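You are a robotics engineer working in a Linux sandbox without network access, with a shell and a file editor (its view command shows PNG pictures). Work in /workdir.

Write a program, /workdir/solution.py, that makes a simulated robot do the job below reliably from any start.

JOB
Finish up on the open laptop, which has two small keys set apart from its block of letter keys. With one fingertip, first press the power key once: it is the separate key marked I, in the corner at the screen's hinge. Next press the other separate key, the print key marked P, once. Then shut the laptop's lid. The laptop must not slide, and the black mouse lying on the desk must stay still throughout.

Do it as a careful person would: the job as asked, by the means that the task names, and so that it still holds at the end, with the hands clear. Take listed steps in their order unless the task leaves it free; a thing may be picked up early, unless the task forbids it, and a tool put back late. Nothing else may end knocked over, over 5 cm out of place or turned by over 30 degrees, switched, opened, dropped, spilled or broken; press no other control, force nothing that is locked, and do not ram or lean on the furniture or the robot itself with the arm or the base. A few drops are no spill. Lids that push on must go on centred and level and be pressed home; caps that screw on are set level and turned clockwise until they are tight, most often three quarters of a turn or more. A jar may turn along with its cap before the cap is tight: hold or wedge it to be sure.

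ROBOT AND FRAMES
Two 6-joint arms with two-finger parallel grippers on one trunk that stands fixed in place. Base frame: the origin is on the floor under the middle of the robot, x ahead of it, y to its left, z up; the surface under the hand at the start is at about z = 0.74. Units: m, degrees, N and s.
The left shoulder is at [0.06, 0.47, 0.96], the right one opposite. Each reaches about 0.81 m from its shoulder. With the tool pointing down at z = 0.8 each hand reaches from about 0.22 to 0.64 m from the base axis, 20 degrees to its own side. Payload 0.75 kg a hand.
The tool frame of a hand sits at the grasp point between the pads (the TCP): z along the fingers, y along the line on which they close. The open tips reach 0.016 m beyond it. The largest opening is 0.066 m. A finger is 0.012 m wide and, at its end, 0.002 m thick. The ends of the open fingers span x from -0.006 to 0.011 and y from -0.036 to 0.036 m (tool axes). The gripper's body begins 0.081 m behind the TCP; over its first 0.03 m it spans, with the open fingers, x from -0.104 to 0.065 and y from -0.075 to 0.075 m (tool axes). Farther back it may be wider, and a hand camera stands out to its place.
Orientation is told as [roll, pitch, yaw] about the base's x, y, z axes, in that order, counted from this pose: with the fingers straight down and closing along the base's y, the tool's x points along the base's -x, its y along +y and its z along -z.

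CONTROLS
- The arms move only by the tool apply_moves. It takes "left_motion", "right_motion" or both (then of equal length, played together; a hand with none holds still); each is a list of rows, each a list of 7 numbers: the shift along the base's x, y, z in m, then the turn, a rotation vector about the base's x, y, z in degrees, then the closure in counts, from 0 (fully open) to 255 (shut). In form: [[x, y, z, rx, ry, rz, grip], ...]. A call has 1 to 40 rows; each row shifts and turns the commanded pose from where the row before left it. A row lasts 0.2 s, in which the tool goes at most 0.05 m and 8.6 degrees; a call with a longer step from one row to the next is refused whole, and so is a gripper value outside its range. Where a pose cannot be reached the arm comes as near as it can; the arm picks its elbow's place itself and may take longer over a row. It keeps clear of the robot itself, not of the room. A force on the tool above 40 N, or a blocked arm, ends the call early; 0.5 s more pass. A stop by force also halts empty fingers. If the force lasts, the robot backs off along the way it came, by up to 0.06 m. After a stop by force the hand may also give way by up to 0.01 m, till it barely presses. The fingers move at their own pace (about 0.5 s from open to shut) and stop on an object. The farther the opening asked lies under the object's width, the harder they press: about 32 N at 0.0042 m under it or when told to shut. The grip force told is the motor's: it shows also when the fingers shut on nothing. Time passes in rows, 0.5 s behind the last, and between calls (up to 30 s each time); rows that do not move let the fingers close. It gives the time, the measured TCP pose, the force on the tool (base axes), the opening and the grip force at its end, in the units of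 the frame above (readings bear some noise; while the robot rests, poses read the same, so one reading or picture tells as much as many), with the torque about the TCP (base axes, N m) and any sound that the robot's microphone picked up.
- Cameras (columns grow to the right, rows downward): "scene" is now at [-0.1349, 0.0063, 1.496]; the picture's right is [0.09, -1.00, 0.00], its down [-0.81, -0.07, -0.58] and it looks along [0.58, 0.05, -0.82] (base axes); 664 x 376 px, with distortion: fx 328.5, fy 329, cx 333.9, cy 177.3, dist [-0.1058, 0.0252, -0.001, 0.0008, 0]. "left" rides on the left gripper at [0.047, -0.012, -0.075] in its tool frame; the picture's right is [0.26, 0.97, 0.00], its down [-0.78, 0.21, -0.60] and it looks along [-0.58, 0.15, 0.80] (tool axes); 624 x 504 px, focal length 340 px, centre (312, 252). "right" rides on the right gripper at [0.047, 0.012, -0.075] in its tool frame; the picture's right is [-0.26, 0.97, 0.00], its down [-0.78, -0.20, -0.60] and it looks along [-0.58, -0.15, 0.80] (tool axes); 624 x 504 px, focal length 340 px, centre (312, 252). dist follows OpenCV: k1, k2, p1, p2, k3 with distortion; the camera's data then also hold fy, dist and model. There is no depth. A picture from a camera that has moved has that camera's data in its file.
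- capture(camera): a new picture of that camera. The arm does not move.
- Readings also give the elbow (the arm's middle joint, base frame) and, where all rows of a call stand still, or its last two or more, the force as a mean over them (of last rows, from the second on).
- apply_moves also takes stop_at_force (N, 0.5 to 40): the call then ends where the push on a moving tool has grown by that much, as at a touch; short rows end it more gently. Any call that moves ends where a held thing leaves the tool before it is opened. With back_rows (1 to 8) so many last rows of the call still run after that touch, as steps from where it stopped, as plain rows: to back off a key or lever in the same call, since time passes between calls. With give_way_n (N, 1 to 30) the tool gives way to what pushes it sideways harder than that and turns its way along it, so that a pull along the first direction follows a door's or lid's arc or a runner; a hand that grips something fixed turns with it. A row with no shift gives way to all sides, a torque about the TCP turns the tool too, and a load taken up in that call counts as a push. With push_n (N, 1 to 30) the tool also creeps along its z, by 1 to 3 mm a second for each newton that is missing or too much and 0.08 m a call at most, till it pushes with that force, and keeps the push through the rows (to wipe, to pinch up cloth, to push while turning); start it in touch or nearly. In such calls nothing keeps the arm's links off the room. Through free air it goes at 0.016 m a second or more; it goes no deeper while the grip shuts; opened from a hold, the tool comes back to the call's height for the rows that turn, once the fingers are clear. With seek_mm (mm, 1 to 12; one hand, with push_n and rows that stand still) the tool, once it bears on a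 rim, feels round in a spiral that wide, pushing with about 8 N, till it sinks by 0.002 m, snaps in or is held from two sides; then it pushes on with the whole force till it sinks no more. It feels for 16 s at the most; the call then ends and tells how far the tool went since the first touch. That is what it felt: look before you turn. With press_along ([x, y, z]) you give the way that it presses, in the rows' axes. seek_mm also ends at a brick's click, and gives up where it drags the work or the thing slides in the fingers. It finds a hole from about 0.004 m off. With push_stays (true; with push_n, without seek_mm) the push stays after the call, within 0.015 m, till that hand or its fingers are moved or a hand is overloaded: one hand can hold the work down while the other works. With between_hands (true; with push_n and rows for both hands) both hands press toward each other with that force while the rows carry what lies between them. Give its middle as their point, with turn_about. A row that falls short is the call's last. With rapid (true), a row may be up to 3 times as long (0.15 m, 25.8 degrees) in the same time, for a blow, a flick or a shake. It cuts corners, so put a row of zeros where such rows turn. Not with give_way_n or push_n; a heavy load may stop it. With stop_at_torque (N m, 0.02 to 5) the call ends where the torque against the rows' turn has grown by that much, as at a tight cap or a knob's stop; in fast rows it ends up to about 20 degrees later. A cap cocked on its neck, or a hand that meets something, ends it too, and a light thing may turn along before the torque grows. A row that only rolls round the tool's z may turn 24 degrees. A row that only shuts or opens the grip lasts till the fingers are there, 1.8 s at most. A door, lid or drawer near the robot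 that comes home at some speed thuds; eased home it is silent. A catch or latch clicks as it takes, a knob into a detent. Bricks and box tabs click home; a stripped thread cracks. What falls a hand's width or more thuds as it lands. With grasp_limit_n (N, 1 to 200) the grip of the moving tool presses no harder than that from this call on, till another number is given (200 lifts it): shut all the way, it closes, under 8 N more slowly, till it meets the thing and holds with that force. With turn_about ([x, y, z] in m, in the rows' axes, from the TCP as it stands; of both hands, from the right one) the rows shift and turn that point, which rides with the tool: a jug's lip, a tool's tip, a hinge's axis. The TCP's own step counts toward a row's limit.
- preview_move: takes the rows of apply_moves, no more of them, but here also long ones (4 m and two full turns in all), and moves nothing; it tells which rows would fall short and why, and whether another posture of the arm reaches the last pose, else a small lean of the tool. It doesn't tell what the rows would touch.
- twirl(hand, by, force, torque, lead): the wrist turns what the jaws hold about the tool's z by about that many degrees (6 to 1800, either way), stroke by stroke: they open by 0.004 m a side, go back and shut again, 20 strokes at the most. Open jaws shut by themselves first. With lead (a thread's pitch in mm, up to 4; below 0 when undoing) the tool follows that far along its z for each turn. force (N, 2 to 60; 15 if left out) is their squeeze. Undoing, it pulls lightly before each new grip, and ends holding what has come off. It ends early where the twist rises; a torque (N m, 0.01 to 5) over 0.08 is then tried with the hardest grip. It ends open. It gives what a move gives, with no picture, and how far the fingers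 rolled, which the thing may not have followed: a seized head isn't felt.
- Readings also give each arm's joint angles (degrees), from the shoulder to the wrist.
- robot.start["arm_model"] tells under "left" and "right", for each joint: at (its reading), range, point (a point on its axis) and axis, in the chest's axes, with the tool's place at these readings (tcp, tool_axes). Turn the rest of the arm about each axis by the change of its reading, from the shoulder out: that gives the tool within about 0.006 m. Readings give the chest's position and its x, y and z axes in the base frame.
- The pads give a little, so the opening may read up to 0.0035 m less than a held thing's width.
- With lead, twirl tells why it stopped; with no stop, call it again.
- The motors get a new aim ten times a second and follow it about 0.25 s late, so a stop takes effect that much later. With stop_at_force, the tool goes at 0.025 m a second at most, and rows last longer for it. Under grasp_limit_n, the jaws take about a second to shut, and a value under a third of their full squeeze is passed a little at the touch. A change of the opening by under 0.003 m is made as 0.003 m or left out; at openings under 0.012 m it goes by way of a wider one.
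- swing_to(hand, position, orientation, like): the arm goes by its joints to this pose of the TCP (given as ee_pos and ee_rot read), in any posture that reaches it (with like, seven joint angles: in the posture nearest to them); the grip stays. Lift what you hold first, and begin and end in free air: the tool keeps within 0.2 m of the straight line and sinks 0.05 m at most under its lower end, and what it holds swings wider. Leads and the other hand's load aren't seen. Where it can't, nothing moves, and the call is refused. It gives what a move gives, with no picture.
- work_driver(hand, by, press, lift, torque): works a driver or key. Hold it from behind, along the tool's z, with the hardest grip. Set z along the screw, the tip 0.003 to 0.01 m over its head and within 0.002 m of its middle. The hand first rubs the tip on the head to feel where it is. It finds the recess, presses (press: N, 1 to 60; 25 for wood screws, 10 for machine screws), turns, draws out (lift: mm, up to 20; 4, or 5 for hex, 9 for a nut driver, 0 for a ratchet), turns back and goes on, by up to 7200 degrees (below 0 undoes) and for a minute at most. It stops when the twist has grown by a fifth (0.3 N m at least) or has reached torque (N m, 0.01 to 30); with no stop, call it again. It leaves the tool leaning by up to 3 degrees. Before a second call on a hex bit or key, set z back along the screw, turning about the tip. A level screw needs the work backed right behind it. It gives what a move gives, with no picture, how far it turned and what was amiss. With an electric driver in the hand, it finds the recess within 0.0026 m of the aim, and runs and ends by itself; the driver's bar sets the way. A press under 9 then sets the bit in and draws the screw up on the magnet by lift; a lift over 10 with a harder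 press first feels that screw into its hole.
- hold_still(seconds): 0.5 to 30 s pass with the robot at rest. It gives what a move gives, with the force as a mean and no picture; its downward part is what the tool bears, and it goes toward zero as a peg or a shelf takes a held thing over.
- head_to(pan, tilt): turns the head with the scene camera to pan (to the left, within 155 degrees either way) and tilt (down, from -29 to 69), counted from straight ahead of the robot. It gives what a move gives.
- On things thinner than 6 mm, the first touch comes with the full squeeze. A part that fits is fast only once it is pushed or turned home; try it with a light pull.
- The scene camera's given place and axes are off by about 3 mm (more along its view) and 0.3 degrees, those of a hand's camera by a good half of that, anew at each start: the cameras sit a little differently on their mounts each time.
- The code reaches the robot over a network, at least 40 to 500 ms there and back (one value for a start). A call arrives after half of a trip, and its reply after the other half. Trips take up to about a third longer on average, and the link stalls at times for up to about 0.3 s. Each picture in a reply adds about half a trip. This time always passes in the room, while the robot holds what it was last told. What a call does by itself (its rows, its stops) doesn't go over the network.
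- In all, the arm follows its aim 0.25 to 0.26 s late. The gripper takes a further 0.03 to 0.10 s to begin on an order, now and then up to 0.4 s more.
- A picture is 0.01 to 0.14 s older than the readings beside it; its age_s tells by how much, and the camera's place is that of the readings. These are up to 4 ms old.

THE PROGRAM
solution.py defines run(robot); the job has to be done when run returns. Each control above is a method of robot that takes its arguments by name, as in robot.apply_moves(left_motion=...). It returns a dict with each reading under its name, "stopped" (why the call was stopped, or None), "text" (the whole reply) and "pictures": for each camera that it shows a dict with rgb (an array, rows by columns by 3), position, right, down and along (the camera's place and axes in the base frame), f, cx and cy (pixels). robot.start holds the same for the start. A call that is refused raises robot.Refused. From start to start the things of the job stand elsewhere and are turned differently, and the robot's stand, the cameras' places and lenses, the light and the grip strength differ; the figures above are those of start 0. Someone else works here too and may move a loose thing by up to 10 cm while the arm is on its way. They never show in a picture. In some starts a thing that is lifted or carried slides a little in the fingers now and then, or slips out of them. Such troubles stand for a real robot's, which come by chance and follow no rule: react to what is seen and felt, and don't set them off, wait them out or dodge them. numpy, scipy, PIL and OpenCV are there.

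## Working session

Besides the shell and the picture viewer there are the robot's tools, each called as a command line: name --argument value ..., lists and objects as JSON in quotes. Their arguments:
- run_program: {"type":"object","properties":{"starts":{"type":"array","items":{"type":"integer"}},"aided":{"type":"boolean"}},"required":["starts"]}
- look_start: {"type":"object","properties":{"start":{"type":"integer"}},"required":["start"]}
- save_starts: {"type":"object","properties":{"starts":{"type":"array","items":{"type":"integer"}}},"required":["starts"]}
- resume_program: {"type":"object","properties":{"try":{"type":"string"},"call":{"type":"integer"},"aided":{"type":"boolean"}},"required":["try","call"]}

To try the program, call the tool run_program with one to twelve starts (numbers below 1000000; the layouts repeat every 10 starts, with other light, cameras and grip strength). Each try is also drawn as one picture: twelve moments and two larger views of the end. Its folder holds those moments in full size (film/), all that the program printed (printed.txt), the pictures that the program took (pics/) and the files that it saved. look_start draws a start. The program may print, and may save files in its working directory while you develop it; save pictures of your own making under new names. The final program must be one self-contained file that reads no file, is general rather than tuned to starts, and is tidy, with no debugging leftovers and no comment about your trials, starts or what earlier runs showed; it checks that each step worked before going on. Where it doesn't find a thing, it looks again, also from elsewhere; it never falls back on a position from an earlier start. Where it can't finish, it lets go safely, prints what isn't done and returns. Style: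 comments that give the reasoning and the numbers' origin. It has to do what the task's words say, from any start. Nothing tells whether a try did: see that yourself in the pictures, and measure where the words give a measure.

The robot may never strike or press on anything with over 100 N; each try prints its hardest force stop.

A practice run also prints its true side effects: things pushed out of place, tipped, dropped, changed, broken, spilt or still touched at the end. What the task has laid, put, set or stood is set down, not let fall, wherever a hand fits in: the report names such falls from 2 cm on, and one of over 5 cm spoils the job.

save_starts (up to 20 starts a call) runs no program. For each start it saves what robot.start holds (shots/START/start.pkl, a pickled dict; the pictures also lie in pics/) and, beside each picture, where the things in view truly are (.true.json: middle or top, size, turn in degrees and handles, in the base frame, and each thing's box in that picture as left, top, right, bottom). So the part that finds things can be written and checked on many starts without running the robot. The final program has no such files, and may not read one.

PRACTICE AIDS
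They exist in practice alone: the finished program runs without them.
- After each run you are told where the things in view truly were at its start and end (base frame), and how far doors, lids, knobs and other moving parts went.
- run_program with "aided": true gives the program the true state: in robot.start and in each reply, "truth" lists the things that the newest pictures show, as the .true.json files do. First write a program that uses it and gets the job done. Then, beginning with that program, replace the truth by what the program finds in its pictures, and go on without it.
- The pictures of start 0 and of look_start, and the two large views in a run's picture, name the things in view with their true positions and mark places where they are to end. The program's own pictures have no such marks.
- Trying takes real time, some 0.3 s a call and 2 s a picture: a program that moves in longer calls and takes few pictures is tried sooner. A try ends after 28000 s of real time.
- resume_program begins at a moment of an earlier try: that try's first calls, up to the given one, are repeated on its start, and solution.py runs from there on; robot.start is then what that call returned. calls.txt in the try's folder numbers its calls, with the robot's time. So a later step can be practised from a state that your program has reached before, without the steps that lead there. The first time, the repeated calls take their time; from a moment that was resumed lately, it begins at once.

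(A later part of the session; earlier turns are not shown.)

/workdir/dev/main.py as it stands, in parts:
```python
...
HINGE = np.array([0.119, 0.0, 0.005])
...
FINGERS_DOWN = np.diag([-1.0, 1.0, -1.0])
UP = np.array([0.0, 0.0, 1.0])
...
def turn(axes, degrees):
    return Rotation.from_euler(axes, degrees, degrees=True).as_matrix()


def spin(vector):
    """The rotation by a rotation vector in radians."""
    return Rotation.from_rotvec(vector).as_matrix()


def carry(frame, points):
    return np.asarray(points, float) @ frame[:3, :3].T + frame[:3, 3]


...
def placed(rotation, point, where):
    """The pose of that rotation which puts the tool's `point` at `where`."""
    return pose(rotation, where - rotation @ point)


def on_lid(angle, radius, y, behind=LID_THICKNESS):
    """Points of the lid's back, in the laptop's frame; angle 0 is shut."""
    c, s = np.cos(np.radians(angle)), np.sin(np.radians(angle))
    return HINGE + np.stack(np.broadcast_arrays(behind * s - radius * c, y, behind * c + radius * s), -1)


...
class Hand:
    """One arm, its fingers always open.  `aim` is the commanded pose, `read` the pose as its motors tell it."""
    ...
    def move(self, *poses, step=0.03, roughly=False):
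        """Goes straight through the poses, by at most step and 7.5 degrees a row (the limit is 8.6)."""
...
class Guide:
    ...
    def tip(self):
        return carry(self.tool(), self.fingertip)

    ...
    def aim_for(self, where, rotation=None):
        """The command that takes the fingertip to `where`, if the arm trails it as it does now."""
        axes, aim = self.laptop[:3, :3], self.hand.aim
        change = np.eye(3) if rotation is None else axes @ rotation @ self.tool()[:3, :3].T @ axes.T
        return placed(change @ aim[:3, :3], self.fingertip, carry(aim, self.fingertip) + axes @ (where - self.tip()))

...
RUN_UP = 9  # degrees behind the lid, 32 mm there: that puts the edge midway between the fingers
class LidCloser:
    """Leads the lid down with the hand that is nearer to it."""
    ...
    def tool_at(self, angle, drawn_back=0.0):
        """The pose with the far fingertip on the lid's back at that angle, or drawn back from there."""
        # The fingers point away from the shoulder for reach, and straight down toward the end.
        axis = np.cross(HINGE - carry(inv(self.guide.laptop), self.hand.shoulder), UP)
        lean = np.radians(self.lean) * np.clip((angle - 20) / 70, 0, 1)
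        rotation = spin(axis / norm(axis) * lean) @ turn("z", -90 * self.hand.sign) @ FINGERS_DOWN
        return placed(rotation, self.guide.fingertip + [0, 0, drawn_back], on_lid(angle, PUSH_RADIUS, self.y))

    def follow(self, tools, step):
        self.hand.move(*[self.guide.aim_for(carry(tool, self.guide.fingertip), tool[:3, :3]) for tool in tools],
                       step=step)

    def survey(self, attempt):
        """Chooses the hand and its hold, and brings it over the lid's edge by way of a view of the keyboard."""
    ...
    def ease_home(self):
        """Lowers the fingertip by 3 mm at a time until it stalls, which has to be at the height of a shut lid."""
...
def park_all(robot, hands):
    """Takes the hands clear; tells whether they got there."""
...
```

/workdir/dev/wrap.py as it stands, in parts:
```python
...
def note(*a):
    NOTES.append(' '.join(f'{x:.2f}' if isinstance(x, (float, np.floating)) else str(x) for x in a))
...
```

run_program --starts '[40,43,46,49]' --aided true

```text
start 40: the program crashed; ended at 58 s after 32 calls; force stops 0; side effects: none; picture: runs/038_start40/film.png
truly, at the start (base frame, m): laptop power key middle [0.472, -0.07, 0.759], slid to -0.0 (shut 0.0, open 0.003); laptop print key middle [0.41, -0.07, 0.759], slid to -0.0 (shut 0.0, open 0.003); laptop lid middle [0.524, 0.08, 0.88], turned to 100.2 degrees (shut 0.0, open 105.0); mouse middle [0.397, -0.207, 0.76], turned 130.0 degrees; laptop middle [0.38, 0.08, 0.751], turned -90.0 degrees; desk mat middle [0.38, 0.0, 0.741], turned -90.0 degrees; laptop cord middle [0.513, 0.225, 0.745]
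truly, at the end (base frame, m): laptop power key middle [0.471, -0.071, 0.759], slid to -0.0 (shut 0.0, open 0.003); laptop lid middle [0.379, 0.079, 0.767], turned to -0.0 degrees (shut 0.0, open 105.0); mouse middle [0.394, -0.209, 0.76], turned 131.0 degrees; newspaper middle [0.56, 0.52, 0.896], its own corners [[0.436, 0.712, 0.896], [0.429, 0.332, 0.896], [0.684, 0.328, 0.897], [0.691, 0.708, 0.897]], 100% lying open; brush water cup middle [0.515, -0.365, 0.781], turned 0.0 degrees; scanner lid middle [0.574, 0.524, 0.89], turned to -0.0 degrees (shut 0.0, open 70.0)
truly, parts that move: laptop power key slides from 0 (shut) to 3 (open) mm: -0 at the start, -0 to -0 on the way, -0 at the end; laptop print key slides from 0 (shut) to 3 (open) mm: -0 at the start, -0 to -0 on the way, -0 at the end; laptop lid turns from 0 (shut) to 105 (open) degrees: 100.2 at the start, -0 to 100.2 on the way, -0 at the end; scanner lid turns from 0 (shut) to 70 (open) degrees: -0 at the start, -0 to -0 on the way, -0 at the end; printer output tray slides from 0 (shut) to 85 (open) mm: 75 at the start, 75 to 75 on the way, 75 at the end; card reader cancel key slides from 0 (shut) to 3 (open) mm: -0 at the start, -0 to -0 on the way, -0 at the end
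Traceback (most recent call last):
  File "solution.py", line 765, in run
    try: _run(spy)
         ~~~~^^^^^
  File "solution.py", line 710, in run
    hand.park(); rec('parked')
                 ~~~^^^^^^^^^^
  File "solution.py", line 696, in rec
    note('REC', tag, 't', robot.last['time'], 'lid', T('laptop lid').get('now'), 'mouse', (np.subtract(m['centre'], m0['centre']) * 1e3), m['yaw'] - m0['yaw'], m['tilt'], 'laptop', np.subtract(l['centre'], l0['centre']) * 1e3, l['yaw'] - l0['yaw'], l.get('tilt'), 'F', C.hand.force)
                                                                                                                                                                                                 ~^^^^^^^^^^
KeyError: 'centre'

start 43: the program crashed; ended at 63 s after 34 calls; force stops 0; side effects: none; picture: runs/038_start43/film.png
truly, at the start (base frame, m): laptop power key middle [0.472, -0.07, 0.759], slid to -0.0 (shut 0.0, open 0.003); laptop print key middle [0.41, -0.07, 0.759], slid to -0.0 (shut 0.0, open 0.003); laptop lid middle [0.524, 0.08, 0.88], turned to 100.1 degrees (shut 0.0, open 105.0); mouse middle [0.319, -0.184, 0.76], turned 131.0 degrees; laptop middle [0.38, 0.08, 0.751], turned -90.0 degrees; desk mat middle [0.38, 0.0, 0.741], turned -90.0 degrees; laptop cord middle [0.513, 0.225, 0.745]
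truly, at the end (base frame, m): laptop power key middle [0.471, -0.07, 0.759], slid to -0.0 (shut 0.0, open 0.003); laptop lid middle [0.379, 0.08, 0.767], turned to -0.0 degrees (shut 0.0, open 105.0); mouse middle [0.318, -0.184, 0.76], turned 131.0 degrees; newspaper middle [0.56, 0.52, 0.896], its own corners [[0.436, 0.712, 0.896], [0.429, 0.332, 0.896], [0.684, 0.328, 0.897], [0.691, 0.708, 0.897]], 100% lying open; brush water cup middle [0.515, -0.365, 0.781], turned 0.0 degrees
truly, parts that move: laptop power key slides from 0 (shut) to 3 (open) mm: -0 at the start, -0 to -0 on the way, -0 at the end; laptop print key slides from 0 (shut) to 3 (open) mm: -0 at the start, -0 to -0 on the way, -0 at the end; laptop lid turns from 0 (shut) to 105 (open) degrees: 100.1 at the start, -0 to 100.1 on the way, -0 at the end; scanner lid turns from 0 (shut) to 70 (open) degrees: -0 at the start, -0 to -0 on the way, -0 at the end; printer output tray slides from 0 (shut) to 85 (open) mm: 75 at the start, 75 to 75 on the way, 75 at the end
Traceback (most recent call last):
  File "solution.py", line 765, in run
    try: _run(spy)
         ~~~~^^^^^
  File "solution.py", line 710, in run
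    hand.park(); rec('parked')
                 ~~~^^^^^^^^^^
  File "solution.py", line 696, in rec
    note('REC', tag, 't', robot.last['time'], 'lid', T('laptop lid').get('now'), 'mouse', (np.subtract(m['centre'], m0['centre']) * 1e3), m['yaw'] - m0['yaw'], m['tilt'], 'laptop', np.subtract(l['centre'], l0['centre']) * 1e3, l['yaw'] - l0['yaw'], l.get('tilt'), 'F', C.hand.force)
                                                                                                                                                                                                 ~^^^^^^^^^^
KeyError: 'centre'

start 46: the program crashed; ended at 59 s after 34 calls; force stops 0; side effects: none; picture: runs/038_start46/film.png
truly, at the start (base frame, m): laptop power key middle [0.472, -0.12, 0.759], slid to -0.0 (shut 0.0, open 0.003); laptop print key middle [0.41, -0.12, 0.759], slid to -0.0 (shut 0.0, open 0.003); laptop lid middle [0.524, 0.03, 0.88], turned to 100.1 degrees (shut 0.0, open 105.0); mouse middle [0.351, -0.281, 0.76], turned 107.0 degrees; laptop middle [0.38, 0.03, 0.751], turned -90.0 degrees; desk mat middle [0.38, -0.05, 0.741], turned -90.0 degrees; laptop cord middle [0.513, 0.175, 0.745]
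truly, at the end (base frame, m): laptop lid middle [0.38, 0.029, 0.767], turned to -0.0 degrees (shut 0.0, open 105.0); mouse middle [0.351, -0.282, 0.76], turned 107.0 degrees; newspaper middle [0.56, 0.47, 0.896], its own corners [[0.436, 0.662, 0.896], [0.429, 0.282, 0.896], [0.684, 0.278, 0.897], [0.691, 0.658, 0.897]], 100% lying open; scanner lid middle [0.574, 0.474, 0.89], turned to -0.0 degrees (shut 0.0, open 70.0); printer output tray middle [0.42, 0.505, 0.761], slid to 0.075 (shut 0.0, open 0.085); sheet of paper middle [0.57, 0.505, 0.897], its own corners [[0.484, 0.665, 0.897], [0.448, 0.37, 0.897], [0.656, 0.345, 0.896], [0.692, 0.64, 0.896]], 100% lying open; brush water cup middle [0.515, -0.415, 0.781], turned 0.0 degrees
truly, parts that move: laptop power key slides from 0 (shut) to 3 (open) mm: -0 at the start, -0 to -0 on the way, -0 at the end; laptop print key slides from 0 (shut) to 3 (open) mm: -0 at the start, -0 to -0 on the way, -0 at the end; laptop lid turns from 0 (shut) to 105 (open) degrees: 100.1 at the start, -0 to 100.1 on the way, -0 at the end; scanner lid turns from 0 (shut) to 70 (open) degrees: -0 at the start, -0 to -0 on the way, -0 at the end; printer output tray slides from 0 (shut) to 85 (open) mm: 75 at the start, 75 to 75 on the way, 75 at the end
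Traceback (most recent call last):
  File "solution.py", line 765, in run
    try: _run(spy)
         ~~~~^^^^^
  File "solution.py", line 710, in run
    hand.park(); rec('parked')
                 ~~~^^^^^^^^^^
  File "solution.py", line 696, in rec
    note('REC', tag, 't', robot.last['time'], 'lid', T('laptop lid').get('now'), 'mouse', (np.subtract(m['centre'], m0['centre']) * 1e3), m['yaw'] - m0['yaw'], m['tilt'], 'laptop', np.subtract(l['centre'], l0['centre']) * 1e3, l['yaw'] - l0['yaw'], l.get('tilt'), 'F', C.hand.force)
                                                                                                                                                                                                 ~^^^^^^^^^^
KeyError: 'centre'

start 49: the program crashed; ended at 69 s after 32 calls; force stops 0; side effects: none; picture: runs/038_start49/film.png
truly, at the start (base frame, m): laptop power key middle [0.472, -0.07, 0.759], slid to -0.0 (shut 0.0, open 0.003); laptop print key middle [0.41, -0.07, 0.759], slid to -0.0 (shut 0.0, open 0.003); laptop lid middle [0.524, 0.08, 0.88], turned to 100.2 degrees (shut 0.0, open 105.0); mouse middle [0.482, -0.222, 0.76], turned -8.0 degrees; laptop middle [0.38, 0.08, 0.751], turned -90.0 degrees; desk mat middle [0.38, 0.0, 0.741], turned -90.0 degrees; laptop cord middle [0.513, 0.225, 0.745]
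truly, at the end (base frame, m): laptop power key middle [0.472, -0.071, 0.759], slid to -0.0 (shut 0.0, open 0.003); laptop lid middle [0.38, 0.079, 0.767], turned to -0.0 degrees (shut 0.0, open 105.0); mouse middle [0.484, -0.224, 0.76], turned -7.0 degrees; newspaper middle [0.56, 0.52, 0.896], its own corners [[0.436, 0.712, 0.896], [0.429, 0.332, 0.896], [0.684, 0.328, 0.897], [0.691, 0.708, 0.897]], 100% lying open; brush water cup middle [0.515, -0.365, 0.781], turned 0.0 degrees
truly, parts that move: laptop power key slides from 0 (shut) to 3 (open) mm: -0 at the start, -0 to -0 on the way, -0 at the end; laptop print key slides from 0 (shut) to 3 (open) mm: -0 at the start, -0 to -0 on the way, -0 at the end; laptop lid turns from 0 (shut) to 105 (open) degrees: 100.2 at the start, -0 to 100.2 on the way, -0 at the end; scanner lid turns from 0 (shut) to 70 (open) degrees: -0 at the start, -0 to -0 on the way, -0 at the end; printer output tray slides from 0 (shut) to 85 (open) mm: 75 at the start, 75 to 75 on the way, 75 at the end
Traceback (most recent call last):
  File "solution.py", line 765, in run
    try: _run(spy)
         ~~~~^^^^^
  File "solution.py", line 711, in run
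    robot.hold_still(seconds=5); rec('hold')
                                 ~~~^^^^^^^^
  File "solution.py", line 696, in rec
    note('REC', tag, 't', robot.last['time'], 'lid', T('laptop lid').get('now'), 'mouse', (np.subtract(m['centre'], m0['centre']) * 1e3), m['yaw'] - m0['yaw'], m['tilt'], 'laptop', np.subtract(l['centre'], l0['centre']) * 1e3, l['yaw'] - l0['yaw'], l.get('tilt'), 'F', C.hand.force)
                                                                                                                                                                                                 ~^^^^^^^^^^
KeyError: 'centre'
```

```bash
cd /workdir; for s in 40 43 46 49; do echo == $s; grep -E "SURVEY|REC" runs/038_start$s/notes.txt | cut -c1-150; done
```

```text
== 40
SURVEY angle 101.90 lean 10 0.10 r 267.27 ang 104.31 y 110.39 h 251.47 [8.6, -4.0, 6.3] lid 100.2
REC in t 16.20 lid 100.20 mouse [0. 0. 0.] 0.00 0 laptop [0. 0. 0.] 0.00 0 F [4.8, -2.0, 6.3]
REC arc t 18.50 lid 100.10 mouse [0. 0. 0.] 0.00 0 laptop [0. 0. 0.] 0.00 0 F [24.3, -12.4, 1.7]
REC arc t 20.70 lid 92.50 mouse [-1. -1.  0.] 0.00 0 laptop [-1.  0.  0.] 0.00 0 F [20.0, -11.4, 1.6]
REC arc t 23.00 lid 76.00 mouse [-2. -2.  0.] -1.00 0 laptop [-1. -1.  0.] 0.00 0 F [16.5, -11.2, 1.5]
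REC arc t 25.20 lid 60.20 mouse [-2. -2.  0.] -1.00 0 laptop [-1. -1.  0.] 0.00 0 F [16.1, -11.4, 0.5]
REC arc t 27.40 lid 44.30 mouse [-2. -2.  0.] 0.00 0 laptop [-1.  0.  0.] 0.00 0 F [12.9, -10.9, 0.8]
REC arc t 29.60 lid 30.40 mouse [-3. -2.  0.] 1.00 0 laptop [-2. -1.  0.] 0.00 0 F [6.2, -4.3, 3.9]
REC arc t 31.80 lid 15.80 mouse [-3. -2.  0.] 1.00 0 laptop [-2. -1. -1.] 0.00 0 F [2.9, -1.1, 6.6]
REC arc t 33.20 lid 7.70 mouse [-3. -2.  0.] 1.00 0 laptop [-2. -1. -1.] 0.00 0 F [2.7, -1.2, 6.8]
REC ease t 34.60 lid 6.40 mouse [-3. -2.  0.] 1.00 0 laptop [-2. -1.  0.] 0.00 0 F [2.6, -1.1, 6.2]
REC ease t 36.00 lid 5.80 mouse [-3. -2.  0.] 1.00 0 laptop [-2. -1.  0.] 0.00 0 F [3.1, -3.0, 6.3]
REC ease t 37.40 lid 4.80 mouse [-3. -2.  0.] 1.00 0 laptop [-2. -1. -1.] 0.00 0 F [1.6, -2.7, 6.3]
REC ease t 38.90 lid 4.00 mouse [-3. -2.  0.] 1.00 0 laptop [-2. -1.  0.] 0.00 0 F [-0.3, 0.7, 5.5]
REC ease t 40.30 lid 3.10 mouse [-3. -2.  0.] 1.00 0 laptop [-1. -1.  0.] 0.00 0 F [0.7, -0.7, 5.5]
REC ease t 41.70 lid 2.40 mouse [-3. -2.  0.] 1.00 0 laptop [-1. -1.  0.] 0.00 0 F [2.6, -2.3, 6.4]
REC ease t 43.10 lid 1.40 mouse [-3. -2.  0.] 1.00 0 laptop [-1. -1.  0.] 0.00 0 F [2.2, 0.5, 5.4]
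REC ease t 44.50 lid 0.40 mouse [-3. -2.  0.] 1.00 0 laptop [-1. -1.  0.] 0.00 0 F [-0.1, 3.3, 5.4]
REC ease t 45.90 lid -0.00 mouse [-3. -2.  0.] 1.00 0 laptop [-1. -1. -1.] 0.00 0 F [0.0, 1.4, 9.7]
REC hold t 51.50 lid -0.00 mouse [-3. -2.  0.] 1.00 0 laptop [-1. -1.  0.] 0.00 0 F [0.0, 1.4, 9.7]
== 43
SURVEY angle 99.50 lean 10 0.10 r 258.55 ang 104.37 y 109.80 h 242.97 [15.7, -8.5, 8.3] lid 100.1
REC in t 17.10 lid 100.10 mouse [0. 0. 0.] 0.00 0 laptop [0. 0. 0.] 0.00 0 F [4.9, -1.9, 6.1]
REC arc t 19.40 lid 100.00 mouse [0. 0. 0.] 0.00 0 laptop [0. 0. 0.] 0.00 0 F [24.9, -13.6, 1.8]
REC arc t 21.60 lid 92.50 mouse [0. 0. 0.] 0.00 0 laptop [0. 0. 0.] 0.00 0 F [21.8, -13.6, 0.0]
REC arc t 23.90 lid 77.10 mouse [-1.  0.  0.] 0.00 0 laptop [-1.  0.  0.] 0.00 0 F [15.7, -8.6, -3.4]
REC arc t 26.40 lid 60.50 mouse [-1.  0.  0.] 0.00 0 laptop [-1.  0.  0.] 0.00 0 F [8.2, -5.4, -4.5]
REC arc t 28.80 lid 44.90 mouse [-1.  0.  0.] 0.00 0 laptop [-1.  0.  0.] 0.00 0 F [9.1, -7.8, -1.2]
REC arc t 31.10 lid 31.10 mouse [-1.  0.  0.] 0.00 0 laptop [-2.  0.  0.] 0.00 0 F [3.8, -2.9, 5.7]
REC arc t 33.40 lid 15.60 mouse [-1.  0.  0.] 0.00 0 laptop [-1.  0.  0.] 0.00 0 F [2.7, -2.5, 7.2]
REC arc t 34.60 lid 9.80 mouse [-1.  0.  0.] 0.00 0 laptop [-1.  0.  0.] 0.00 0 F [2.7, -2.3, 7.2]
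REC ease t 36.10 lid 8.50 mouse [-1.  0.  0.] 0.00 0 laptop [-1.  0. -1.] 0.00 0 F [2.2, -1.2, 7.3]
REC ease t 37.60 lid 7.50 mouse [-1.  0.  0.] 0.00 0 laptop [-1.  0.  0.] 0.00 0 F [1.6, -1.7, 7.2]
REC ease t 39.10 lid 6.70 mouse [-1.  0.  0.] 0.00 0 laptop [-1.  0.  0.] 0.00 0 F [1.8, -1.0, 6.5]
REC ease t 40.60 lid 6.00 mouse [-1.  0.  0.] 0.00 0 laptop [-1.  0.  0.] 0.00 0 F [1.8, -3.5, 6.0]
REC ease t 42.10 lid 4.80 mouse [-1.  0.  0.] 0.00 0 laptop [-1.  0.  0.] 0.00 0 F [0.3, -0.5, 5.9]
REC ease t 43.50 lid 4.10 mouse [-1.  0.  0.] 0.00 0 laptop [-1.  0.  0.] 0.00 0 F [2.2, -1.9, 7.1]
REC ease t 45.00 lid 3.30 mouse [-1.  0.  0.] 0.00 0 laptop [-1.  0.  0.] 0.00 0 F [2.1, -2.4, 6.6]
REC ease t 46.50 lid 2.10 mouse [-1.  0.  0.] 0.00 0 laptop [-1.  0.  0.] 0.00 0 F [0.0, 0.0, 6.1]
REC ease t 47.90 lid 1.30 mouse [-1.  0.  0.] 0.00 0 laptop [-1.  0.  0.] 0.00 0 F [1.4, -1.8, 7.0]
REC ease t 49.40 lid 0.30 mouse [-1.  0.  0.] 0.00 0 laptop [-1.  0.  0.] 0.00 0 F [-0.9, 0.0, 7.0]
REC ease t 51.00 lid -0.00 mouse [-1.  0. -1.] 0.00 0 laptop [-1.  0. -1.] 0.00 0 F [0.0, 0.4, 11.9]
REC hold t 56.70 lid -0.00 mouse [-1.  0.  0.] 0.00 0 laptop [-1.  0. -1.] 0.00 0 F [0.0, 0.4, 11.9]
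== 46
SURVEY angle 97.90 lean 20 0.10 r 267.69 ang 102.81 y 113.26 h 253.53 [2.6, -2.5, 7.3] lid 100.1
REC in t 15.90 lid 100.10 mouse [0. 0. 0.] 0.00 0 laptop [0. 0. 0.] 0.00 0 F [3.4, -0.8, 4.8]
REC arc t 18.20 lid 98.00 mouse [0. 0. 0.] 0.00 0 laptop [0. 0. 0.] 0.00 0 F [23.9, -14.7, 1.3]
REC arc t 20.40 lid 90.40 mouse [-1. -1.  0.] 0.00 0 laptop [0. 0. 0.] 0.00 0 F [18.3, -13.6, 1.2]
REC arc t 22.60 lid 76.50 mouse [-1. -1.  0.] 0.00 0 laptop [-1.  0.  0.] 0.00 0 F [18.0, -11.8, -2.8]
REC arc t 24.80 lid 59.50 mouse [-1. -1.  0.] 0.00 0 laptop [-1.  0.  0.] 0.00 0 F [14.5, -11.2, -1.1]
REC arc t 27.00 lid 42.50 mouse [-1. -1.  0.] 0.00 0 laptop [-1.  0.  0.] 0.00 0 F [8.2, -8.8, -2.5]
REC arc t 29.20 lid 29.50 mouse [-1.  0.  0.] 0.00 0 laptop [-1.  0.  0.] 0.00 0 F [3.0, -2.7, 7.6]
REC arc t 31.40 lid 13.10 mouse [-1.  0.  0.] 0.00 0 laptop [-1.  0.  0.] 0.00 0 F [2.6, -2.3, 7.2]
REC arc t 32.40 lid 8.90 mouse [-1.  0.  0.] 0.00 0 laptop [-1.  0.  0.] 0.00 0 F [2.9, -1.7, 7.4]
REC ease t 33.80 lid 8.20 mouse [-1.  0.  0.] 0.00 0 laptop [-1.  0.  0.] 0.00 0 F [2.4, -3.1, 7.0]
REC ease t 35.20 lid 7.20 mouse [-1.  0.  0.] 0.00 0 laptop [-1.  0.  0.] 0.00 0 F [2.2, -2.2, 7.6]
REC ease t 36.60 lid 6.10 mouse [-1.  0.  0.] 0.00 0 laptop [-1.  0.  0.] 0.00 0 F [1.2, -2.0, 6.9]
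REC ease t 38.00 lid 5.40 mouse [-1.  0.  0.] 0.00 0 laptop [-1.  0.  0.] 0.00 0 F [0.6, -2.3, 8.1]
REC ease t 39.40 lid 4.60 mouse [-1.  0.  0.] 0.00 0 laptop [-1.  0.  0.] 0.00 0 F [0.8, -3.6, 7.7]
REC ease t 40.80 lid 3.50 mouse [-1.  0.  0.] 0.00 0 laptop [-1.  0.  0.] 0.00 0 F [1.4, -3.2, 7.0]
REC ease t 42.20 lid 2.50 mouse [0. 0. 0.] 0.00 0 laptop [-1.  0.  0.] 0.00 0 F [-0.7, 1.5, 6.8]
REC ease t 43.60 lid 1.60 mouse [0. 0. 0.] 0.00 0 laptop [-1.  0.  0.] 0.00 0 F [0.7, -2.9, 6.7]
REC ease t 45.00 lid 0.80 mouse [0. 0. 0.] 0.00 0 laptop [-1.  0.  0.] 0.00 0 F [1.6, -4.1, 7.0]
REC ease t 46.40 lid -0.00 mouse [0. 0. 0.] 0.00 0 laptop [-1.  0. -1.] 0.00 0 F [0.3, -1.6, 9.5]
REC ease t 47.80 lid -0.00 mouse [ 0.  0. -1.] 0.00 0 laptop [-1.  0. -1.] 0.00 0 F [-3.5, 3.1, 17.2]
REC hold t 53.40 lid -0.00 mouse [ 0. -1.  0.] 0.00 0 laptop [ 0. -1. -1.] 0.00 0 F [-3.5, 3.1, 17.2]
== 49
SURVEY angle 102.20 lean 10 0.10 r 256.43 ang 105.14 y 106.51 h 240.03 [23.2, -13.3, 8.1] lid 100.2
REC in t 19.30 lid 100.20 mouse [0. 0. 0.] 0.00 0 laptop [0. 0. 0.] 0.00 0 F [4.6, -3.0, 7.6]
REC arc t 21.80 lid 100.20 mouse [0. 0. 0.] 0.00 0 laptop [0. 0. 0.] 0.00 0 F [26.3, -14.0, 3.1]
REC arc t 24.20 lid 93.10 mouse [0. 0. 0.] 0.00 0 laptop [0. 0. 0.] 0.00 0 F [25.0, -13.2, 0.6]
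REC arc t 26.60 lid 77.10 mouse [0. 0. 0.] 0.00 0 laptop [-1.  0.  0.] 0.00 0 F [22.1, -12.0, 0.3]
REC arc t 29.00 lid 59.80 mouse [0. 0. 0.] 0.00 0 laptop [-1.  0.  0.] 0.00 0 F [18.5, -11.9, 1.8]
REC arc t 31.40 lid 43.30 mouse [ 1. -1.  0.] 1.00 0 laptop [-1.  0.  0.] 0.00 0 F [12.6, -9.5, 1.1]
REC arc t 33.90 lid 27.90 mouse [ 2. -1.  0.] 1.00 0 laptop [-1.  0.  0.] 0.00 0 F [5.1, -3.5, 3.8]
REC arc t 36.30 lid 13.80 mouse [ 2. -1.  0.] 1.00 0 laptop [-1.  0.  0.] 0.00 0 F [4.4, -2.6, 6.7]
REC arc t 37.90 lid 6.10 mouse [ 2. -1.  0.] 1.00 0 laptop [-1.  0.  0.] 0.00 0 F [3.1, -2.6, 6.6]
REC ease t 39.50 lid 5.00 mouse [ 2. -1.  0.] 1.00 0 laptop [-1.  0.  0.] 0.00 0 F [3.0, -1.3, 7.6]
REC ease t 41.10 lid 4.00 mouse [ 2. -1.  0.] 1.00 0 laptop [-1.  0. -1.] 0.00 0 F [3.0, -3.3, 7.4]
REC ease t 42.80 lid 3.30 mouse [ 2. -1.  0.] 1.00 0 laptop [-1.  0.  0.] 0.00 0 F [4.2, -2.6, 8.0]
REC ease t 44.40 lid 2.00 mouse [ 2. -1.  0.] 1.00 0 laptop [-1.  0.  0.] 0.00 0 F [0.4, 0.0, 6.3]
REC ease t 46.00 lid 1.30 mouse [ 2. -1.  0.] 1.00 0 laptop [-1.  0.  0.] 0.00 0 F [2.0, -0.8, 7.0]
REC ease t 47.60 lid 0.60 mouse [ 2. -1.  0.] 1.00 0 laptop [-1.  0.  0.] 0.00 0 F [2.2, -1.6, 6.9]
REC ease t 49.30 lid -0.00 mouse [ 2. -1.  0.] 1.00 0 laptop [-1.  0. -1.] 0.00 0 F [-1.6, 1.7, 8.9]
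REC ease t 50.90 lid -0.00 mouse [ 2. -1. -1.] 1.00 0 laptop [-1.  0. -1.] 0.00 0 F [-0.4, 2.5, 24.1]
REC hold t 56.70 lid -0.00 mouse [ 2. -2.  0.] 1.00 0 laptop [ 0. -1. -1.] 0.00 0 F [-0.4, 2.5, 24.1]
REC parked t 62.90 lid -0.00 mouse [ 2. -2.  0.] 1.00 0 laptop [ 0. -1.  0.] 0.00 0 F [-0.9, 2.2, -9.1]
```

```bash
cd /workdir; cat > dev/exp39.py <<'E'

def run(robot):
    hands = Hand(robot, "left"), Hand(robot, "right")
    park_all(robot, hands)
    C = LidCloser(robot, hands)
    C.survey(0)
    robot.capture(camera="scene")
    def T(n): return {t['name']: t for t in robot.last.get('truth', [])}.get(n, {})
    m0, l0 = T('mouse'), T('laptop')
    def rec(tag):
        m, l = T('mouse'), T('laptop')
        note('REC', tag, 't', robot.last['time'], 'lid', T('laptop lid').get('now'), 'mouse', (np.subtract(m['centre'], m0['centre']) * 1e3), m['yaw'] - m0['yaw'], m['tilt'], 'laptop', np.subtract(l['centre'], l0['centre']) * 1e3, l['yaw'] - l0['yaw'], l.get('tilt'), 'F', C.hand.force)
    start = C.angle + RUN_UP
    C.follow([C.tool_at(start, 0.07), C.tool_at(start)], 0.012); rec('in')
    angles = np.r_[np.arange(start, C.angle - 3, -2.0), np.arange(C.angle - 4, 16, -SPEED), 14, 11, 9, 7]
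    C.follow([C.tool_at(angle) for angle in angles], 0.04); rec('arc')
    C.ease_home(); rec('home')
SPEED = 6.0
E
cat dev/main.py dev/exp39.py dev/wrap.py > solution.py
```

```text
(no output)
```

run_program --starts '[40,41,42,43,44,46,48,49]' --aided true

```text
start 40: the program ran to its end; ended at 34 s after 22 calls; force stops 0; side effects: laptop lid is still touched; picture: runs/039_start40/film.png
truly, at the start (base frame, m): laptop power key middle [0.472, -0.07, 0.759], slid to -0.0 (shut 0.0, open 0.003); laptop print key middle [0.41, -0.07, 0.759], slid to -0.0 (shut 0.0, open 0.003); laptop lid middle [0.524, 0.08, 0.88], turned to 100.2 degrees (shut 0.0, open 105.0); mouse middle [0.397, -0.207, 0.76], turned 130.0 degrees; laptop middle [0.38, 0.08, 0.751], turned -90.0 degrees; desk mat middle [0.38, 0.0, 0.741], turned -90.0 degrees; laptop cord middle [0.513, 0.225, 0.745]
truly, at the end (base frame, m): laptop power key middle [0.47, -0.071, 0.759], slid to -0.0 (shut 0.0, open 0.003); laptop lid middle [0.378, 0.079, 0.767], turned to -0.0 degrees (shut 0.0, open 105.0); mouse middle [0.394, -0.21, 0.759], turned 129.0 degrees; laptop middle [0.378, 0.079, 0.75], turned -90.0 degrees; desk mat middle [0.379, -0.001, 0.741], turned -90.0 degrees; laptop cord middle [0.513, 0.225, 0.745]; pattern sheet middle [0.46, -0.015, 0.74], its own corners [[0.562, -0.093, 0.74], [0.567, 0.055, 0.74], [0.358, 0.063, 0.74], [0.352, -0.085, 0.74]], 100% lying open; printer output tray middle [0.42, 0.555, 0.761], slid to 0.075 (shut 0.0, open 0.085); brush water cup middle [0.515, -0.365, 0.781], turned 0.0 degrees; laptop plug middle [0.7, 0.2, 0.761], turned 0.0 degrees
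truly, parts that move: laptop power key slides from 0 (shut) to 3 (open) mm: -0 at the start, -0 to -0 on the way, -0 at the end; laptop print key slides from 0 (shut) to 3 (open) mm: -0 at the start, -0 to -0 on the way, -0 at the end; laptop lid turns from 0 (shut) to 105 (open) degrees: 100.2 at the start, -0 to 100.2 on the way, -0 at the end; scanner lid turns from 0 (shut) to 70 (open) degrees: -0 at the start, -0 to -0 on the way, -0 at the end; printer output tray slides from 0 (shut) to 85 (open) mm: 75 at the start, 75 to 75 on the way, 75 at the end

start 41: the program ran to its end; ended at 35 s after 23 calls; force stops 0; side effects: laptop lid is still touched; picture: runs/039_start41/film.png
truly, at the start (base frame, m): laptop power key middle [0.472, -0.07, 0.759], slid to -0.0 (shut 0.0, open 0.003); laptop print key middle [0.41, -0.07, 0.759], slid to -0.0 (shut 0.0, open 0.003); laptop lid middle [0.524, 0.08, 0.88], turned to 100.2 degrees (shut 0.0, open 105.0); mouse middle [0.467, -0.17, 0.76], turned 19.0 degrees; laptop middle [0.38, 0.08, 0.751], turned -90.0 degrees; desk mat middle [0.38, 0.0, 0.741], turned -90.0 degrees; laptop cord middle [0.513, 0.225, 0.745]
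truly, at the end (base frame, m): laptop power key middle [0.472, -0.07, 0.759], slid to -0.0 (shut 0.0, open 0.003); laptop lid middle [0.379, 0.08, 0.767], turned to -0.0 degrees (shut 0.0, open 105.0); mouse middle [0.468, -0.172, 0.759], turned 19.0 degrees; laptop middle [0.379, 0.08, 0.75], turned -90.0 degrees; desk mat middle [0.38, 0.0, 0.741], turned -90.0 degrees; laptop cord middle [0.513, 0.225, 0.745]; pattern sheet middle [0.46, -0.015, 0.74], its own corners [[0.562, -0.093, 0.74], [0.568, 0.055, 0.74], [0.358, 0.063, 0.74], [0.352, -0.085, 0.74]], 100% lying open; printer output tray middle [0.42, 0.555, 0.761], slid to 0.075 (shut 0.0, open 0.085); brush water cup middle [0.515, -0.365, 0.781], turned 0.0 degrees; laptop plug middle [0.7, 0.2, 0.761], turned 0.0 degrees
truly, parts that move: laptop power key slides from 0 (shut) to 3 (open) mm: -0 at the start, -0 to -0 on the way, -0 at the end; laptop print key slides from 0 (shut) to 3 (open) mm: -0 at the start, -0 to -0 on the way, -0 at the end; laptop lid turns from 0 (shut) to 105 (open) degrees: 100.2 at the start, -0 to 100.2 on the way, -0 at the end; scanner lid turns from 0 (shut) to 70 (open) degrees: -0 at the start, -0 to -0 on the way, -0 at the end; printer output tray slides from 0 (shut) to 85 (open) mm: 75 at the start, 75 to 75 on the way, 75 at the end

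start 42: the program ran to its end; ended at 34 s after 20 calls; force stops 0; side effects: laptop lid is still touched; picture: runs/039_start42/film.png
truly, at the start (base frame, m): laptop power key middle [0.472, -0.12, 0.759], slid to -0.0 (shut 0.0, open 0.003); laptop print key middle [0.41, -0.12, 0.759], slid to -0.0 (shut 0.0, open 0.003); laptop lid middle [0.524, 0.03, 0.88], turned to 100.2 degrees (shut 0.0, open 105.0); mouse middle [0.464, -0.258, 0.76], turned -166.0 degrees; laptop middle [0.38, 0.03, 0.751], turned -90.0 degrees; desk mat middle [0.38, -0.05, 0.741], turned -90.0 degrees; laptop cord middle [0.513, 0.175, 0.745]
truly, at the end (base frame, m): laptop power key middle [0.471, -0.12, 0.759], slid to -0.0 (shut 0.0, open 0.003); laptop lid middle [0.379, 0.03, 0.767], turned to -0.0 degrees (shut 0.0, open 105.0); mouse middle [0.465, -0.258, 0.76], turned -166.0 degrees; laptop middle [0.379, 0.03, 0.75], turned -90.0 degrees; desk mat middle [0.38, -0.05, 0.741], turned -90.0 degrees; laptop cord middle [0.513, 0.175, 0.745]; pattern sheet middle [0.46, -0.065, 0.74], its own corners [[0.562, -0.143, 0.74], [0.568, 0.005, 0.74], [0.358, 0.013, 0.74], [0.352, -0.135, 0.74]], 100% lying open; printer output tray middle [0.42, 0.505, 0.761], slid to 0.075 (shut 0.0, open 0.085); laptop plug middle [0.7, 0.15, 0.761], turned 0.0 degrees
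truly, parts that move: laptop power key slides from 0 (shut) to 3 (open) mm: -0 at the start, -0 to -0 on the way, -0 at the end; laptop print key slides from 0 (shut) to 3 (open) mm: -0 at the start, -0 to -0 on the way, -0 at the end; laptop lid turns from 0 (shut) to 105 (open) degrees: 100.2 at the start, -0 to 100.2 on the way, -0 at the end; scanner lid turns from 0 (shut) to 70 (open) degrees: -0 at the start, -0 to -0 on the way, -0 at the end; printer output tray slides from 0 (shut) to 85 (open) mm: 75 at the start, 75 to 75 on the way, 75 at the end

start 43: the program ran to its end; ended at 42 s after 26 calls; force stops 0; side effects: laptop lid is still touched; picture: runs/039_start43/film.png
truly, at the start (base frame, m): laptop power key middle [0.472, -0.07, 0.759], slid to -0.0 (shut 0.0, open 0.003); laptop print key middle [0.41, -0.07, 0.759], slid to -0.0 (shut 0.0, open 0.003); laptop lid middle [0.524, 0.08, 0.88], turned to 100.1 degrees (shut 0.0, open 105.0); mouse middle [0.319, -0.184, 0.76], turned 131.0 degrees; laptop middle [0.38, 0.08, 0.751], turned -90.0 degrees; desk mat middle [0.38, 0.0, 0.741], turned -90.0 degrees; laptop cord middle [0.513, 0.225, 0.745]
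truly, at the end (base frame, m): laptop power key middle [0.472, -0.07, 0.759], slid to -0.0 (shut 0.0, open 0.003); laptop lid middle [0.38, 0.08, 0.767], turned to -0.0 degrees (shut 0.0, open 105.0); mouse middle [0.319, -0.184, 0.759], turned 131.0 degrees; laptop middle [0.38, 0.08, 0.75], turned -90.0 degrees; desk mat middle [0.38, 0.0, 0.741], turned -90.0 degrees; laptop cord middle [0.513, 0.225, 0.745]; pattern sheet middle [0.46, -0.015, 0.74], its own corners [[0.562, -0.093, 0.74], [0.568, 0.055, 0.74], [0.358, 0.063, 0.74], [0.352, -0.085, 0.74]], 100% lying open; printer output tray middle [0.42, 0.555, 0.761], slid to 0.075 (shut 0.0, open 0.085); laptop plug middle [0.7, 0.2, 0.761], turned 0.0 degrees; brush water cup middle [0.515, -0.365, 0.781], turned 0.0 degrees
truly, parts that move: laptop power key slides from 0 (shut) to 3 (open) mm: -0 at the start, -0 to -0 on the way, -0 at the end; laptop print key slides from 0 (shut) to 3 (open) mm: -0 at the start, -0 to -0 on the way, -0 at the end; laptop lid turns from 0 (shut) to 105 (open) degrees: 100.1 at the start, -0 to 100.1 on the way, -0 at the end; scanner lid turns from 0 (shut) to 70 (open) degrees: -0 at the start, -0 to -0 on the way, -0 at the end; printer output tray slides from 0 (shut) to 85 (open) mm: 75 at the start, 75 to 75 on the way, 75 at the end

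start 44: the program ran to its end; ended at 37 s after 24 calls; force stops 0; side effects: laptop lid is still touched; picture: runs/039_start44/film.png
truly, at the start (base frame, m): laptop power key middle [0.522, -0.07, 0.759], slid to -0.0 (shut 0.0, open 0.003); laptop print key middle [0.46, -0.07, 0.759], slid to -0.0 (shut 0.0, open 0.003); laptop lid middle [0.574, 0.08, 0.88], turned to 100.2 degrees (shut 0.0, open 105.0); mouse middle [0.501, -0.194, 0.76], turned 63.0 degrees; desk mat middle [0.43, 0.0, 0.741], turned -90.0 degrees; laptop middle [0.43, 0.08, 0.751], turned -90.0 degrees
truly, at the end (base frame, m): laptop power key middle [0.522, -0.07, 0.759], slid to -0.0 (shut 0.0, open 0.003); laptop lid middle [0.43, 0.08, 0.767], turned to -0.0 degrees (shut 0.0, open 105.0); mouse middle [0.501, -0.195, 0.759], turned 63.0 degrees; laptop middle [0.43, 0.08, 0.75], turned -90.0 degrees; desk mat middle [0.43, 0.0, 0.741], turned -90.0 degrees; laptop cord middle [0.563, 0.225, 0.745]; pattern sheet middle [0.51, -0.015, 0.74], its own corners [[0.612, -0.093, 0.74], [0.618, 0.055, 0.74], [0.408, 0.063, 0.74], [0.402, -0.085, 0.74]], 100% lying open; printer output tray middle [0.47, 0.555, 0.761], slid to 0.075 (shut 0.0, open 0.085); laptop plug middle [0.75, 0.2, 0.761], turned 0.0 degrees; newspaper middle [0.61, 0.52, 0.896], its own corners [[0.486, 0.712, 0.896], [0.479, 0.332, 0.896], [0.734, 0.328, 0.897], [0.741, 0.708, 0.897]], 100% lying open
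truly, parts that move: laptop power key slides from 0 (shut) to 3 (open) mm: -0 at the start, -0 to -0 on the way, -0 at the end; laptop print key slides from 0 (shut) to 3 (open) mm: -0 at the start, -0 to -0 on the way, -0 at the end; laptop lid turns from 0 (shut) to 105 (open) degrees: 100.2 at the start, -0 to 100.2 on the way, -0 at the end; scanner lid turns from 0 (shut) to 70 (open) degrees: -0 at the start, -0 to -0 on the way, -0 at the end; printer output tray slides from 0 (shut) to 85 (open) mm: 75 at the start, 75 to 75 on the way, 75 at the end

start 46: the program ran to its end; ended at 37 s after 24 calls; force stops 0; side effects: laptop lid is still touched; picture: runs/039_start46/film.png
truly, at the start (base frame, m): laptop power key middle [0.472, -0.12, 0.759], slid to -0.0 (shut 0.0, open 0.003); laptop print key middle [0.41, -0.12, 0.759], slid to -0.0 (shut 0.0, open 0.003); laptop lid middle [0.524, 0.03, 0.88], turned to 100.1 degrees (shut 0.0, open 105.0); mouse middle [0.351, -0.281, 0.76], turned 107.0 degrees; laptop middle [0.38, 0.03, 0.751], turned -90.0 degrees; desk mat middle [0.38, -0.05, 0.741], turned -90.0 degrees; laptop cord middle [0.513, 0.175, 0.745]
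truly, at the end (base frame, m): laptop lid middle [0.38, 0.03, 0.767], turned to -0.0 degrees (shut 0.0, open 105.0); mouse middle [0.352, -0.282, 0.759], turned 107.0 degrees; laptop middle [0.38, 0.03, 0.75], turned -90.0 degrees; desk mat middle [0.38, -0.05, 0.741], turned -90.0 degrees; laptop cord middle [0.513, 0.175, 0.745]; pattern sheet middle [0.46, -0.065, 0.74], its own corners [[0.562, -0.143, 0.74], [0.568, 0.005, 0.74], [0.358, 0.013, 0.74], [0.352, -0.135, 0.74]], 100% lying open; printer output tray middle [0.42, 0.505, 0.761], slid to 0.075 (shut 0.0, open 0.085); laptop plug middle [0.7, 0.15, 0.761], turned 0.0 degrees
truly, parts that move: laptop power key slides from 0 (shut) to 3 (open) mm: -0 at the start, -0 to -0 on the way, -0 at the end; laptop print key slides from 0 (shut) to 3 (open) mm: -0 at the start, -0 to -0 on the way, -0 at the end; laptop lid turns from 0 (shut) to 105 (open) degrees: 100.1 at the start, -0 to 100.1 on the way, -0 at the end; scanner lid turns from 0 (shut) to 70 (open) degrees: -0 at the start, -0 to -0 on the way, -0 at the end; printer output tray slides from 0 (shut) to 85 (open) mm: 75 at the start, 75 to 75 on the way, 75 at the end

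start 48: the program ran to its end; ended at 32 s after 19 calls; force stops 0; side effects: laptop lid is still touched; picture: runs/039_start48/film.png
truly, at the start (base frame, m): laptop power key middle [0.472, -0.02, 0.759], slid to -0.0 (shut 0.0, open 0.003); laptop print key middle [0.41, -0.02, 0.759], slid to -0.0 (shut 0.0, open 0.003); laptop lid middle [0.524, 0.13, 0.88], turned to 100.2 degrees (shut 0.0, open 105.0); mouse middle [0.335, -0.16, 0.76], turned -152.0 degrees; laptop middle [0.38, 0.13, 0.751], turned -90.0 degrees; desk mat middle [0.38, 0.05, 0.741], turned -90.0 degrees; laptop cord middle [0.513, 0.275, 0.745]; pattern sheet middle [0.46, 0.035, 0.74], its own corners [[0.562, -0.043, 0.74], [0.568, 0.105, 0.74], [0.358, 0.113, 0.74], [0.352, -0.035, 0.74]], 100% lying open
truly, at the end (base frame, m): laptop power key middle [0.471, -0.02, 0.759], slid to -0.0 (shut 0.0, open 0.003); laptop lid middle [0.379, 0.13, 0.767], turned to -0.0 degrees (shut 0.0, open 105.0); mouse middle [0.335, -0.16, 0.759], turned -152.0 degrees; laptop middle [0.379, 0.13, 0.75], turned -90.0 degrees; desk mat middle [0.38, 0.05, 0.741], turned -90.0 degrees; pattern sheet middle [0.46, 0.035, 0.74], its own corners [[0.562, -0.043, 0.74], [0.567, 0.105, 0.74], [0.358, 0.113, 0.74], [0.352, -0.035, 0.74]], 100% lying open; laptop cord middle [0.513, 0.275, 0.745]; gift box lid middle [0.31, -0.54, 0.764], turned -82.0 degrees; brush water cup middle [0.515, -0.315, 0.781], turned 0.0 degrees; gift box middle [0.31, -0.54, 0.754], turned -82.0 degrees
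truly, parts that move: laptop power key slides from 0 (shut) to 3 (open) mm: -0 at the start, -0 to -0 on the way, -0 at the end; laptop print key slides from 0 (shut) to 3 (open) mm: -0 at the start, -0 to -0 on the way, -0 at the end; laptop lid turns from 0 (shut) to 105 (open) degrees: 100.2 at the start, -0 to 100.2 on the way, -0 at the end; scanner lid turns from 0 (shut) to 70 (open) degrees: -0 at the start, -0 to -0 on the way, -0 at the end; card reader cancel key slides from 0 (shut) to 3 (open) mm: -0 at the start, -0 to -0 on the way, -0 at the end; card reader seven key slides from 0 (shut) to 3 (open) mm: -0 at the start, -0 to -0 on the way, -0 at the end; card reader four key slides from 0 (shut) to 3 (open) mm: -0 at the start, -0 to -0 on the way, -0 at the end

start 49: the program ran to its end; ended at 37 s after 20 calls; force stops 0; side effects: laptop lid is still touched; picture: runs/039_start49/film.png
truly, at the start (base frame, m): laptop power key middle [0.472, -0.07, 0.759], slid to -0.0 (shut 0.0, open 0.003); laptop print key middle [0.41, -0.07, 0.759], slid to -0.0 (shut 0.0, open 0.003); laptop lid middle [0.524, 0.08, 0.88], turned to 100.2 degrees (shut 0.0, open 105.0); mouse middle [0.482, -0.222, 0.76], turned -8.0 degrees; laptop middle [0.38, 0.08, 0.751], turned -90.0 degrees; desk mat middle [0.38, 0.0, 0.741], turned -90.0 degrees; laptop cord middle [0.513, 0.225, 0.745]
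truly, at the end (base frame, m): laptop power key middle [0.473, -0.069, 0.759], slid to -0.0 (shut 0.0, open 0.003); laptop lid middle [0.38, 0.08, 0.767], turned to -0.0 degrees (shut 0.0, open 105.0); mouse middle [0.485, -0.224, 0.759], turned -8.0 degrees; laptop middle [0.38, 0.08, 0.75], turned -90.0 degrees; desk mat middle [0.38, 0.0, 0.741], turned -90.0 degrees; laptop cord middle [0.513, 0.225, 0.745]; pattern sheet middle [0.46, -0.015, 0.74], its own corners [[0.562, -0.093, 0.74], [0.568, 0.055, 0.74], [0.358, 0.063, 0.74], [0.352, -0.085, 0.74]], 100% lying open; printer output tray middle [0.42, 0.555, 0.761], slid to 0.075 (shut 0.0, open 0.085); brush water cup middle [0.515, -0.365, 0.781], turned 0.0 degrees; laptop plug middle [0.7, 0.2, 0.761], turned 0.0 degrees
truly, parts that move: laptop power key slides from 0 (shut) to 3 (open) mm: -0 at the start, -0 to -0 on the way, -0 at the end; laptop print key slides from 0 (shut) to 3 (open) mm: -0 at the start, -0 to -0 on the way, -0 at the end; laptop lid turns from 0 (shut) to 105 (open) degrees: 100.2 at the start, -0 to 100.2 on the way, -0 at the end; scanner lid turns from 0 (shut) to 70 (open) degrees: -0 at the start, -0 to -0 on the way, -0 at the end; printer output tray slides from 0 (shut) to 85 (open) mm: 75 at the start, 75 to 75 on the way, 75 at the end
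```

```bash
cd /workdir; for d in runs/039_*; do echo == $d; grep -E "REC (arc|home)|EXC|STOP|heard" $d/notes.txt | cut -c1-150; done
```

```text
== runs/039_start40
REC arc t 21.60 lid 7.60 mouse [-3. -3.  0.] -1.00 0 laptop [-2. -1.  0.] 0.00 0 F [4.5, -2.0, 6.8]
REC home t 34.20 lid -0.00 mouse [-3. -3. -1.] -1.00 0 laptop [-2. -1. -1.] 0.00 0 F [3.7, -1.7, 15.1]
== runs/039_start41
REC arc t 21.10 lid 8.20 mouse [ 1. -2.  0.] 0.00 0 laptop [-1.  0. -1.] 0.00 0 F [2.1, -1.5, 7.2]
REC home t 34.60 lid -0.00 mouse [ 1. -2. -1.] 0.00 0 laptop [-1.  0. -1.] 0.00 0 F [-3.1, 6.1, 15.0]
== runs/039_start42
REC arc t 23.00 lid 5.60 mouse [1. 0. 0.] 0.00 0 laptop [-1.  0.  0.] 0.00 0 F [2.2, -2.1, 6.7]
REC home t 33.40 lid -0.00 mouse [1. 0. 0.] 0.00 0 laptop [-1.  0. -1.] 0.00 0 F [0.6, -0.8, 11.4]
== runs/039_start43
REC arc t 23.00 lid 11.70 mouse [0. 0. 0.] 0.00 0 laptop [0. 0. 0.] 0.00 0 F [1.9, -1.7, 6.7]
REC home t 42.30 lid -0.00 mouse [ 0.  0. -1.] 0.00 0 laptop [ 0.  0. -1.] 0.00 0 F [0.8, 0.5, 11.5]
== runs/039_start44
REC arc t 21.50 lid 10.40 mouse [ 0. -1.  0.] 0.00 0 laptop [-1.  0. -1.] 0.00 0 F [3.3, -0.9, 6.9]
REC home t 36.90 lid -0.00 mouse [ 0. -1. -1.] 0.00 0 laptop [ 0.  0. -1.] 0.00 0 F [0.2, 0.5, 10.4]
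== runs/039_start46
REC arc t 21.40 lid 9.00 mouse [ 1. -1.  0.] 0.00 0 laptop [-1.  0. -1.] 0.00 0 F [2.7, -3.1, 6.2]
REC home t 36.70 lid -0.00 mouse [ 1. -1. -1.] 0.00 0 laptop [ 0.  0. -1.] 0.00 0 F [-1.6, 1.0, 14.2]
== runs/039_start48
REC arc t 22.90 lid 4.50 mouse [0. 0. 0.] 0.00 0 laptop [-1.  0. -1.] 0.00 0 F [3.1, -1.9, 7.2]
REC home t 31.60 lid -0.00 mouse [ 0.  0. -1.] 0.00 0 laptop [-1.  0. -1.] 0.00 0 F [-1.5, 2.7, 17.9]
== runs/039_start49
REC arc t 25.10 lid 5.70 mouse [ 2. -2.  0.] 0.00 0 laptop [0. 0. 0.] 0.00 0 F [3.0, -3.6, 7.1]
REC home t 36.40 lid -0.00 mouse [ 3. -2. -1.] 0.00 0 laptop [ 0.  0. -1.] 0.00 0 F [-2.4, 0.9, 12.4]
```

```bash
cd /workdir; cat > dev/exp40.py <<'E'

def tool_at(self, angle, drawn_back=0.0):
    axis = np.cross(HINGE - carry(inv(self.guide.laptop), self.hand.shoulder), UP)
    lean = np.radians(self.lean) * np.clip((angle - 20) / 70, 0, 1)
    rotation = spin(axis / norm(axis) * lean) @ turn("z", -90 * self.hand.sign) @ FINGERS_DOWN
    return placed(rotation, self.guide.fingertip + [0, 0, drawn_back], on_lid(angle, np.interp(angle, *RAD), self.y))
LidCloser.tool_at = tool_at
def run(robot):
    hands = Hand(robot, "left"), Hand(robot, "right")
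    park_all(robot, hands)
    C = LidCloser(robot, hands)
    C.survey(0)
    robot.capture(camera="scene")
    def T(n): return {t['name']: t for t in robot.last.get('truth', [])}.get(n, {})
    m0, l0 = T('mouse'), T('laptop')
    def rec(tag):
        m, l = T('mouse'), T('laptop'); t = C.guide.tip() - HINGE
        note('REC', tag, 'lid', T('laptop lid').get('now'), 'r', norm(t[[0, 2]]) * 1e3, 'ang', np.degrees(np.arctan2(t[2], -t[0])), 'y', t[1] * 1e3, 'mouse', (np.subtract(m['centre'], m0['centre']) * 1e3), m['yaw'] - m0['yaw'], 'laptop', np.subtract(l['centre'], l0['centre']) * 1e3, 'F', C.hand.force)
    start = C.angle + RUN_UP
    C.follow([C.tool_at(start, 0.07), C.tool_at(start)], 0.012); rec('in')
    angles = np.r_[np.arange(start, max(6, C.angle - 5), -1.0), np.arange(C.angle - 5, 6, -2.0)]
    aims = [C.guide.aim_for(carry(t, C.guide.fingertip), t[:3, :3]) for t in map(C.tool_at, angles)]
    for i in range(0, len(aims), 5):
        C.hand.move(*aims[i:i + 5], step=0.02); rec('arc')
RAD = [35, 80, 108], [0.178, 0.195, 0.215]
E
cat dev/main.py dev/exp40.py dev/wrap.py > solution.py
```

```text
(no output)
```

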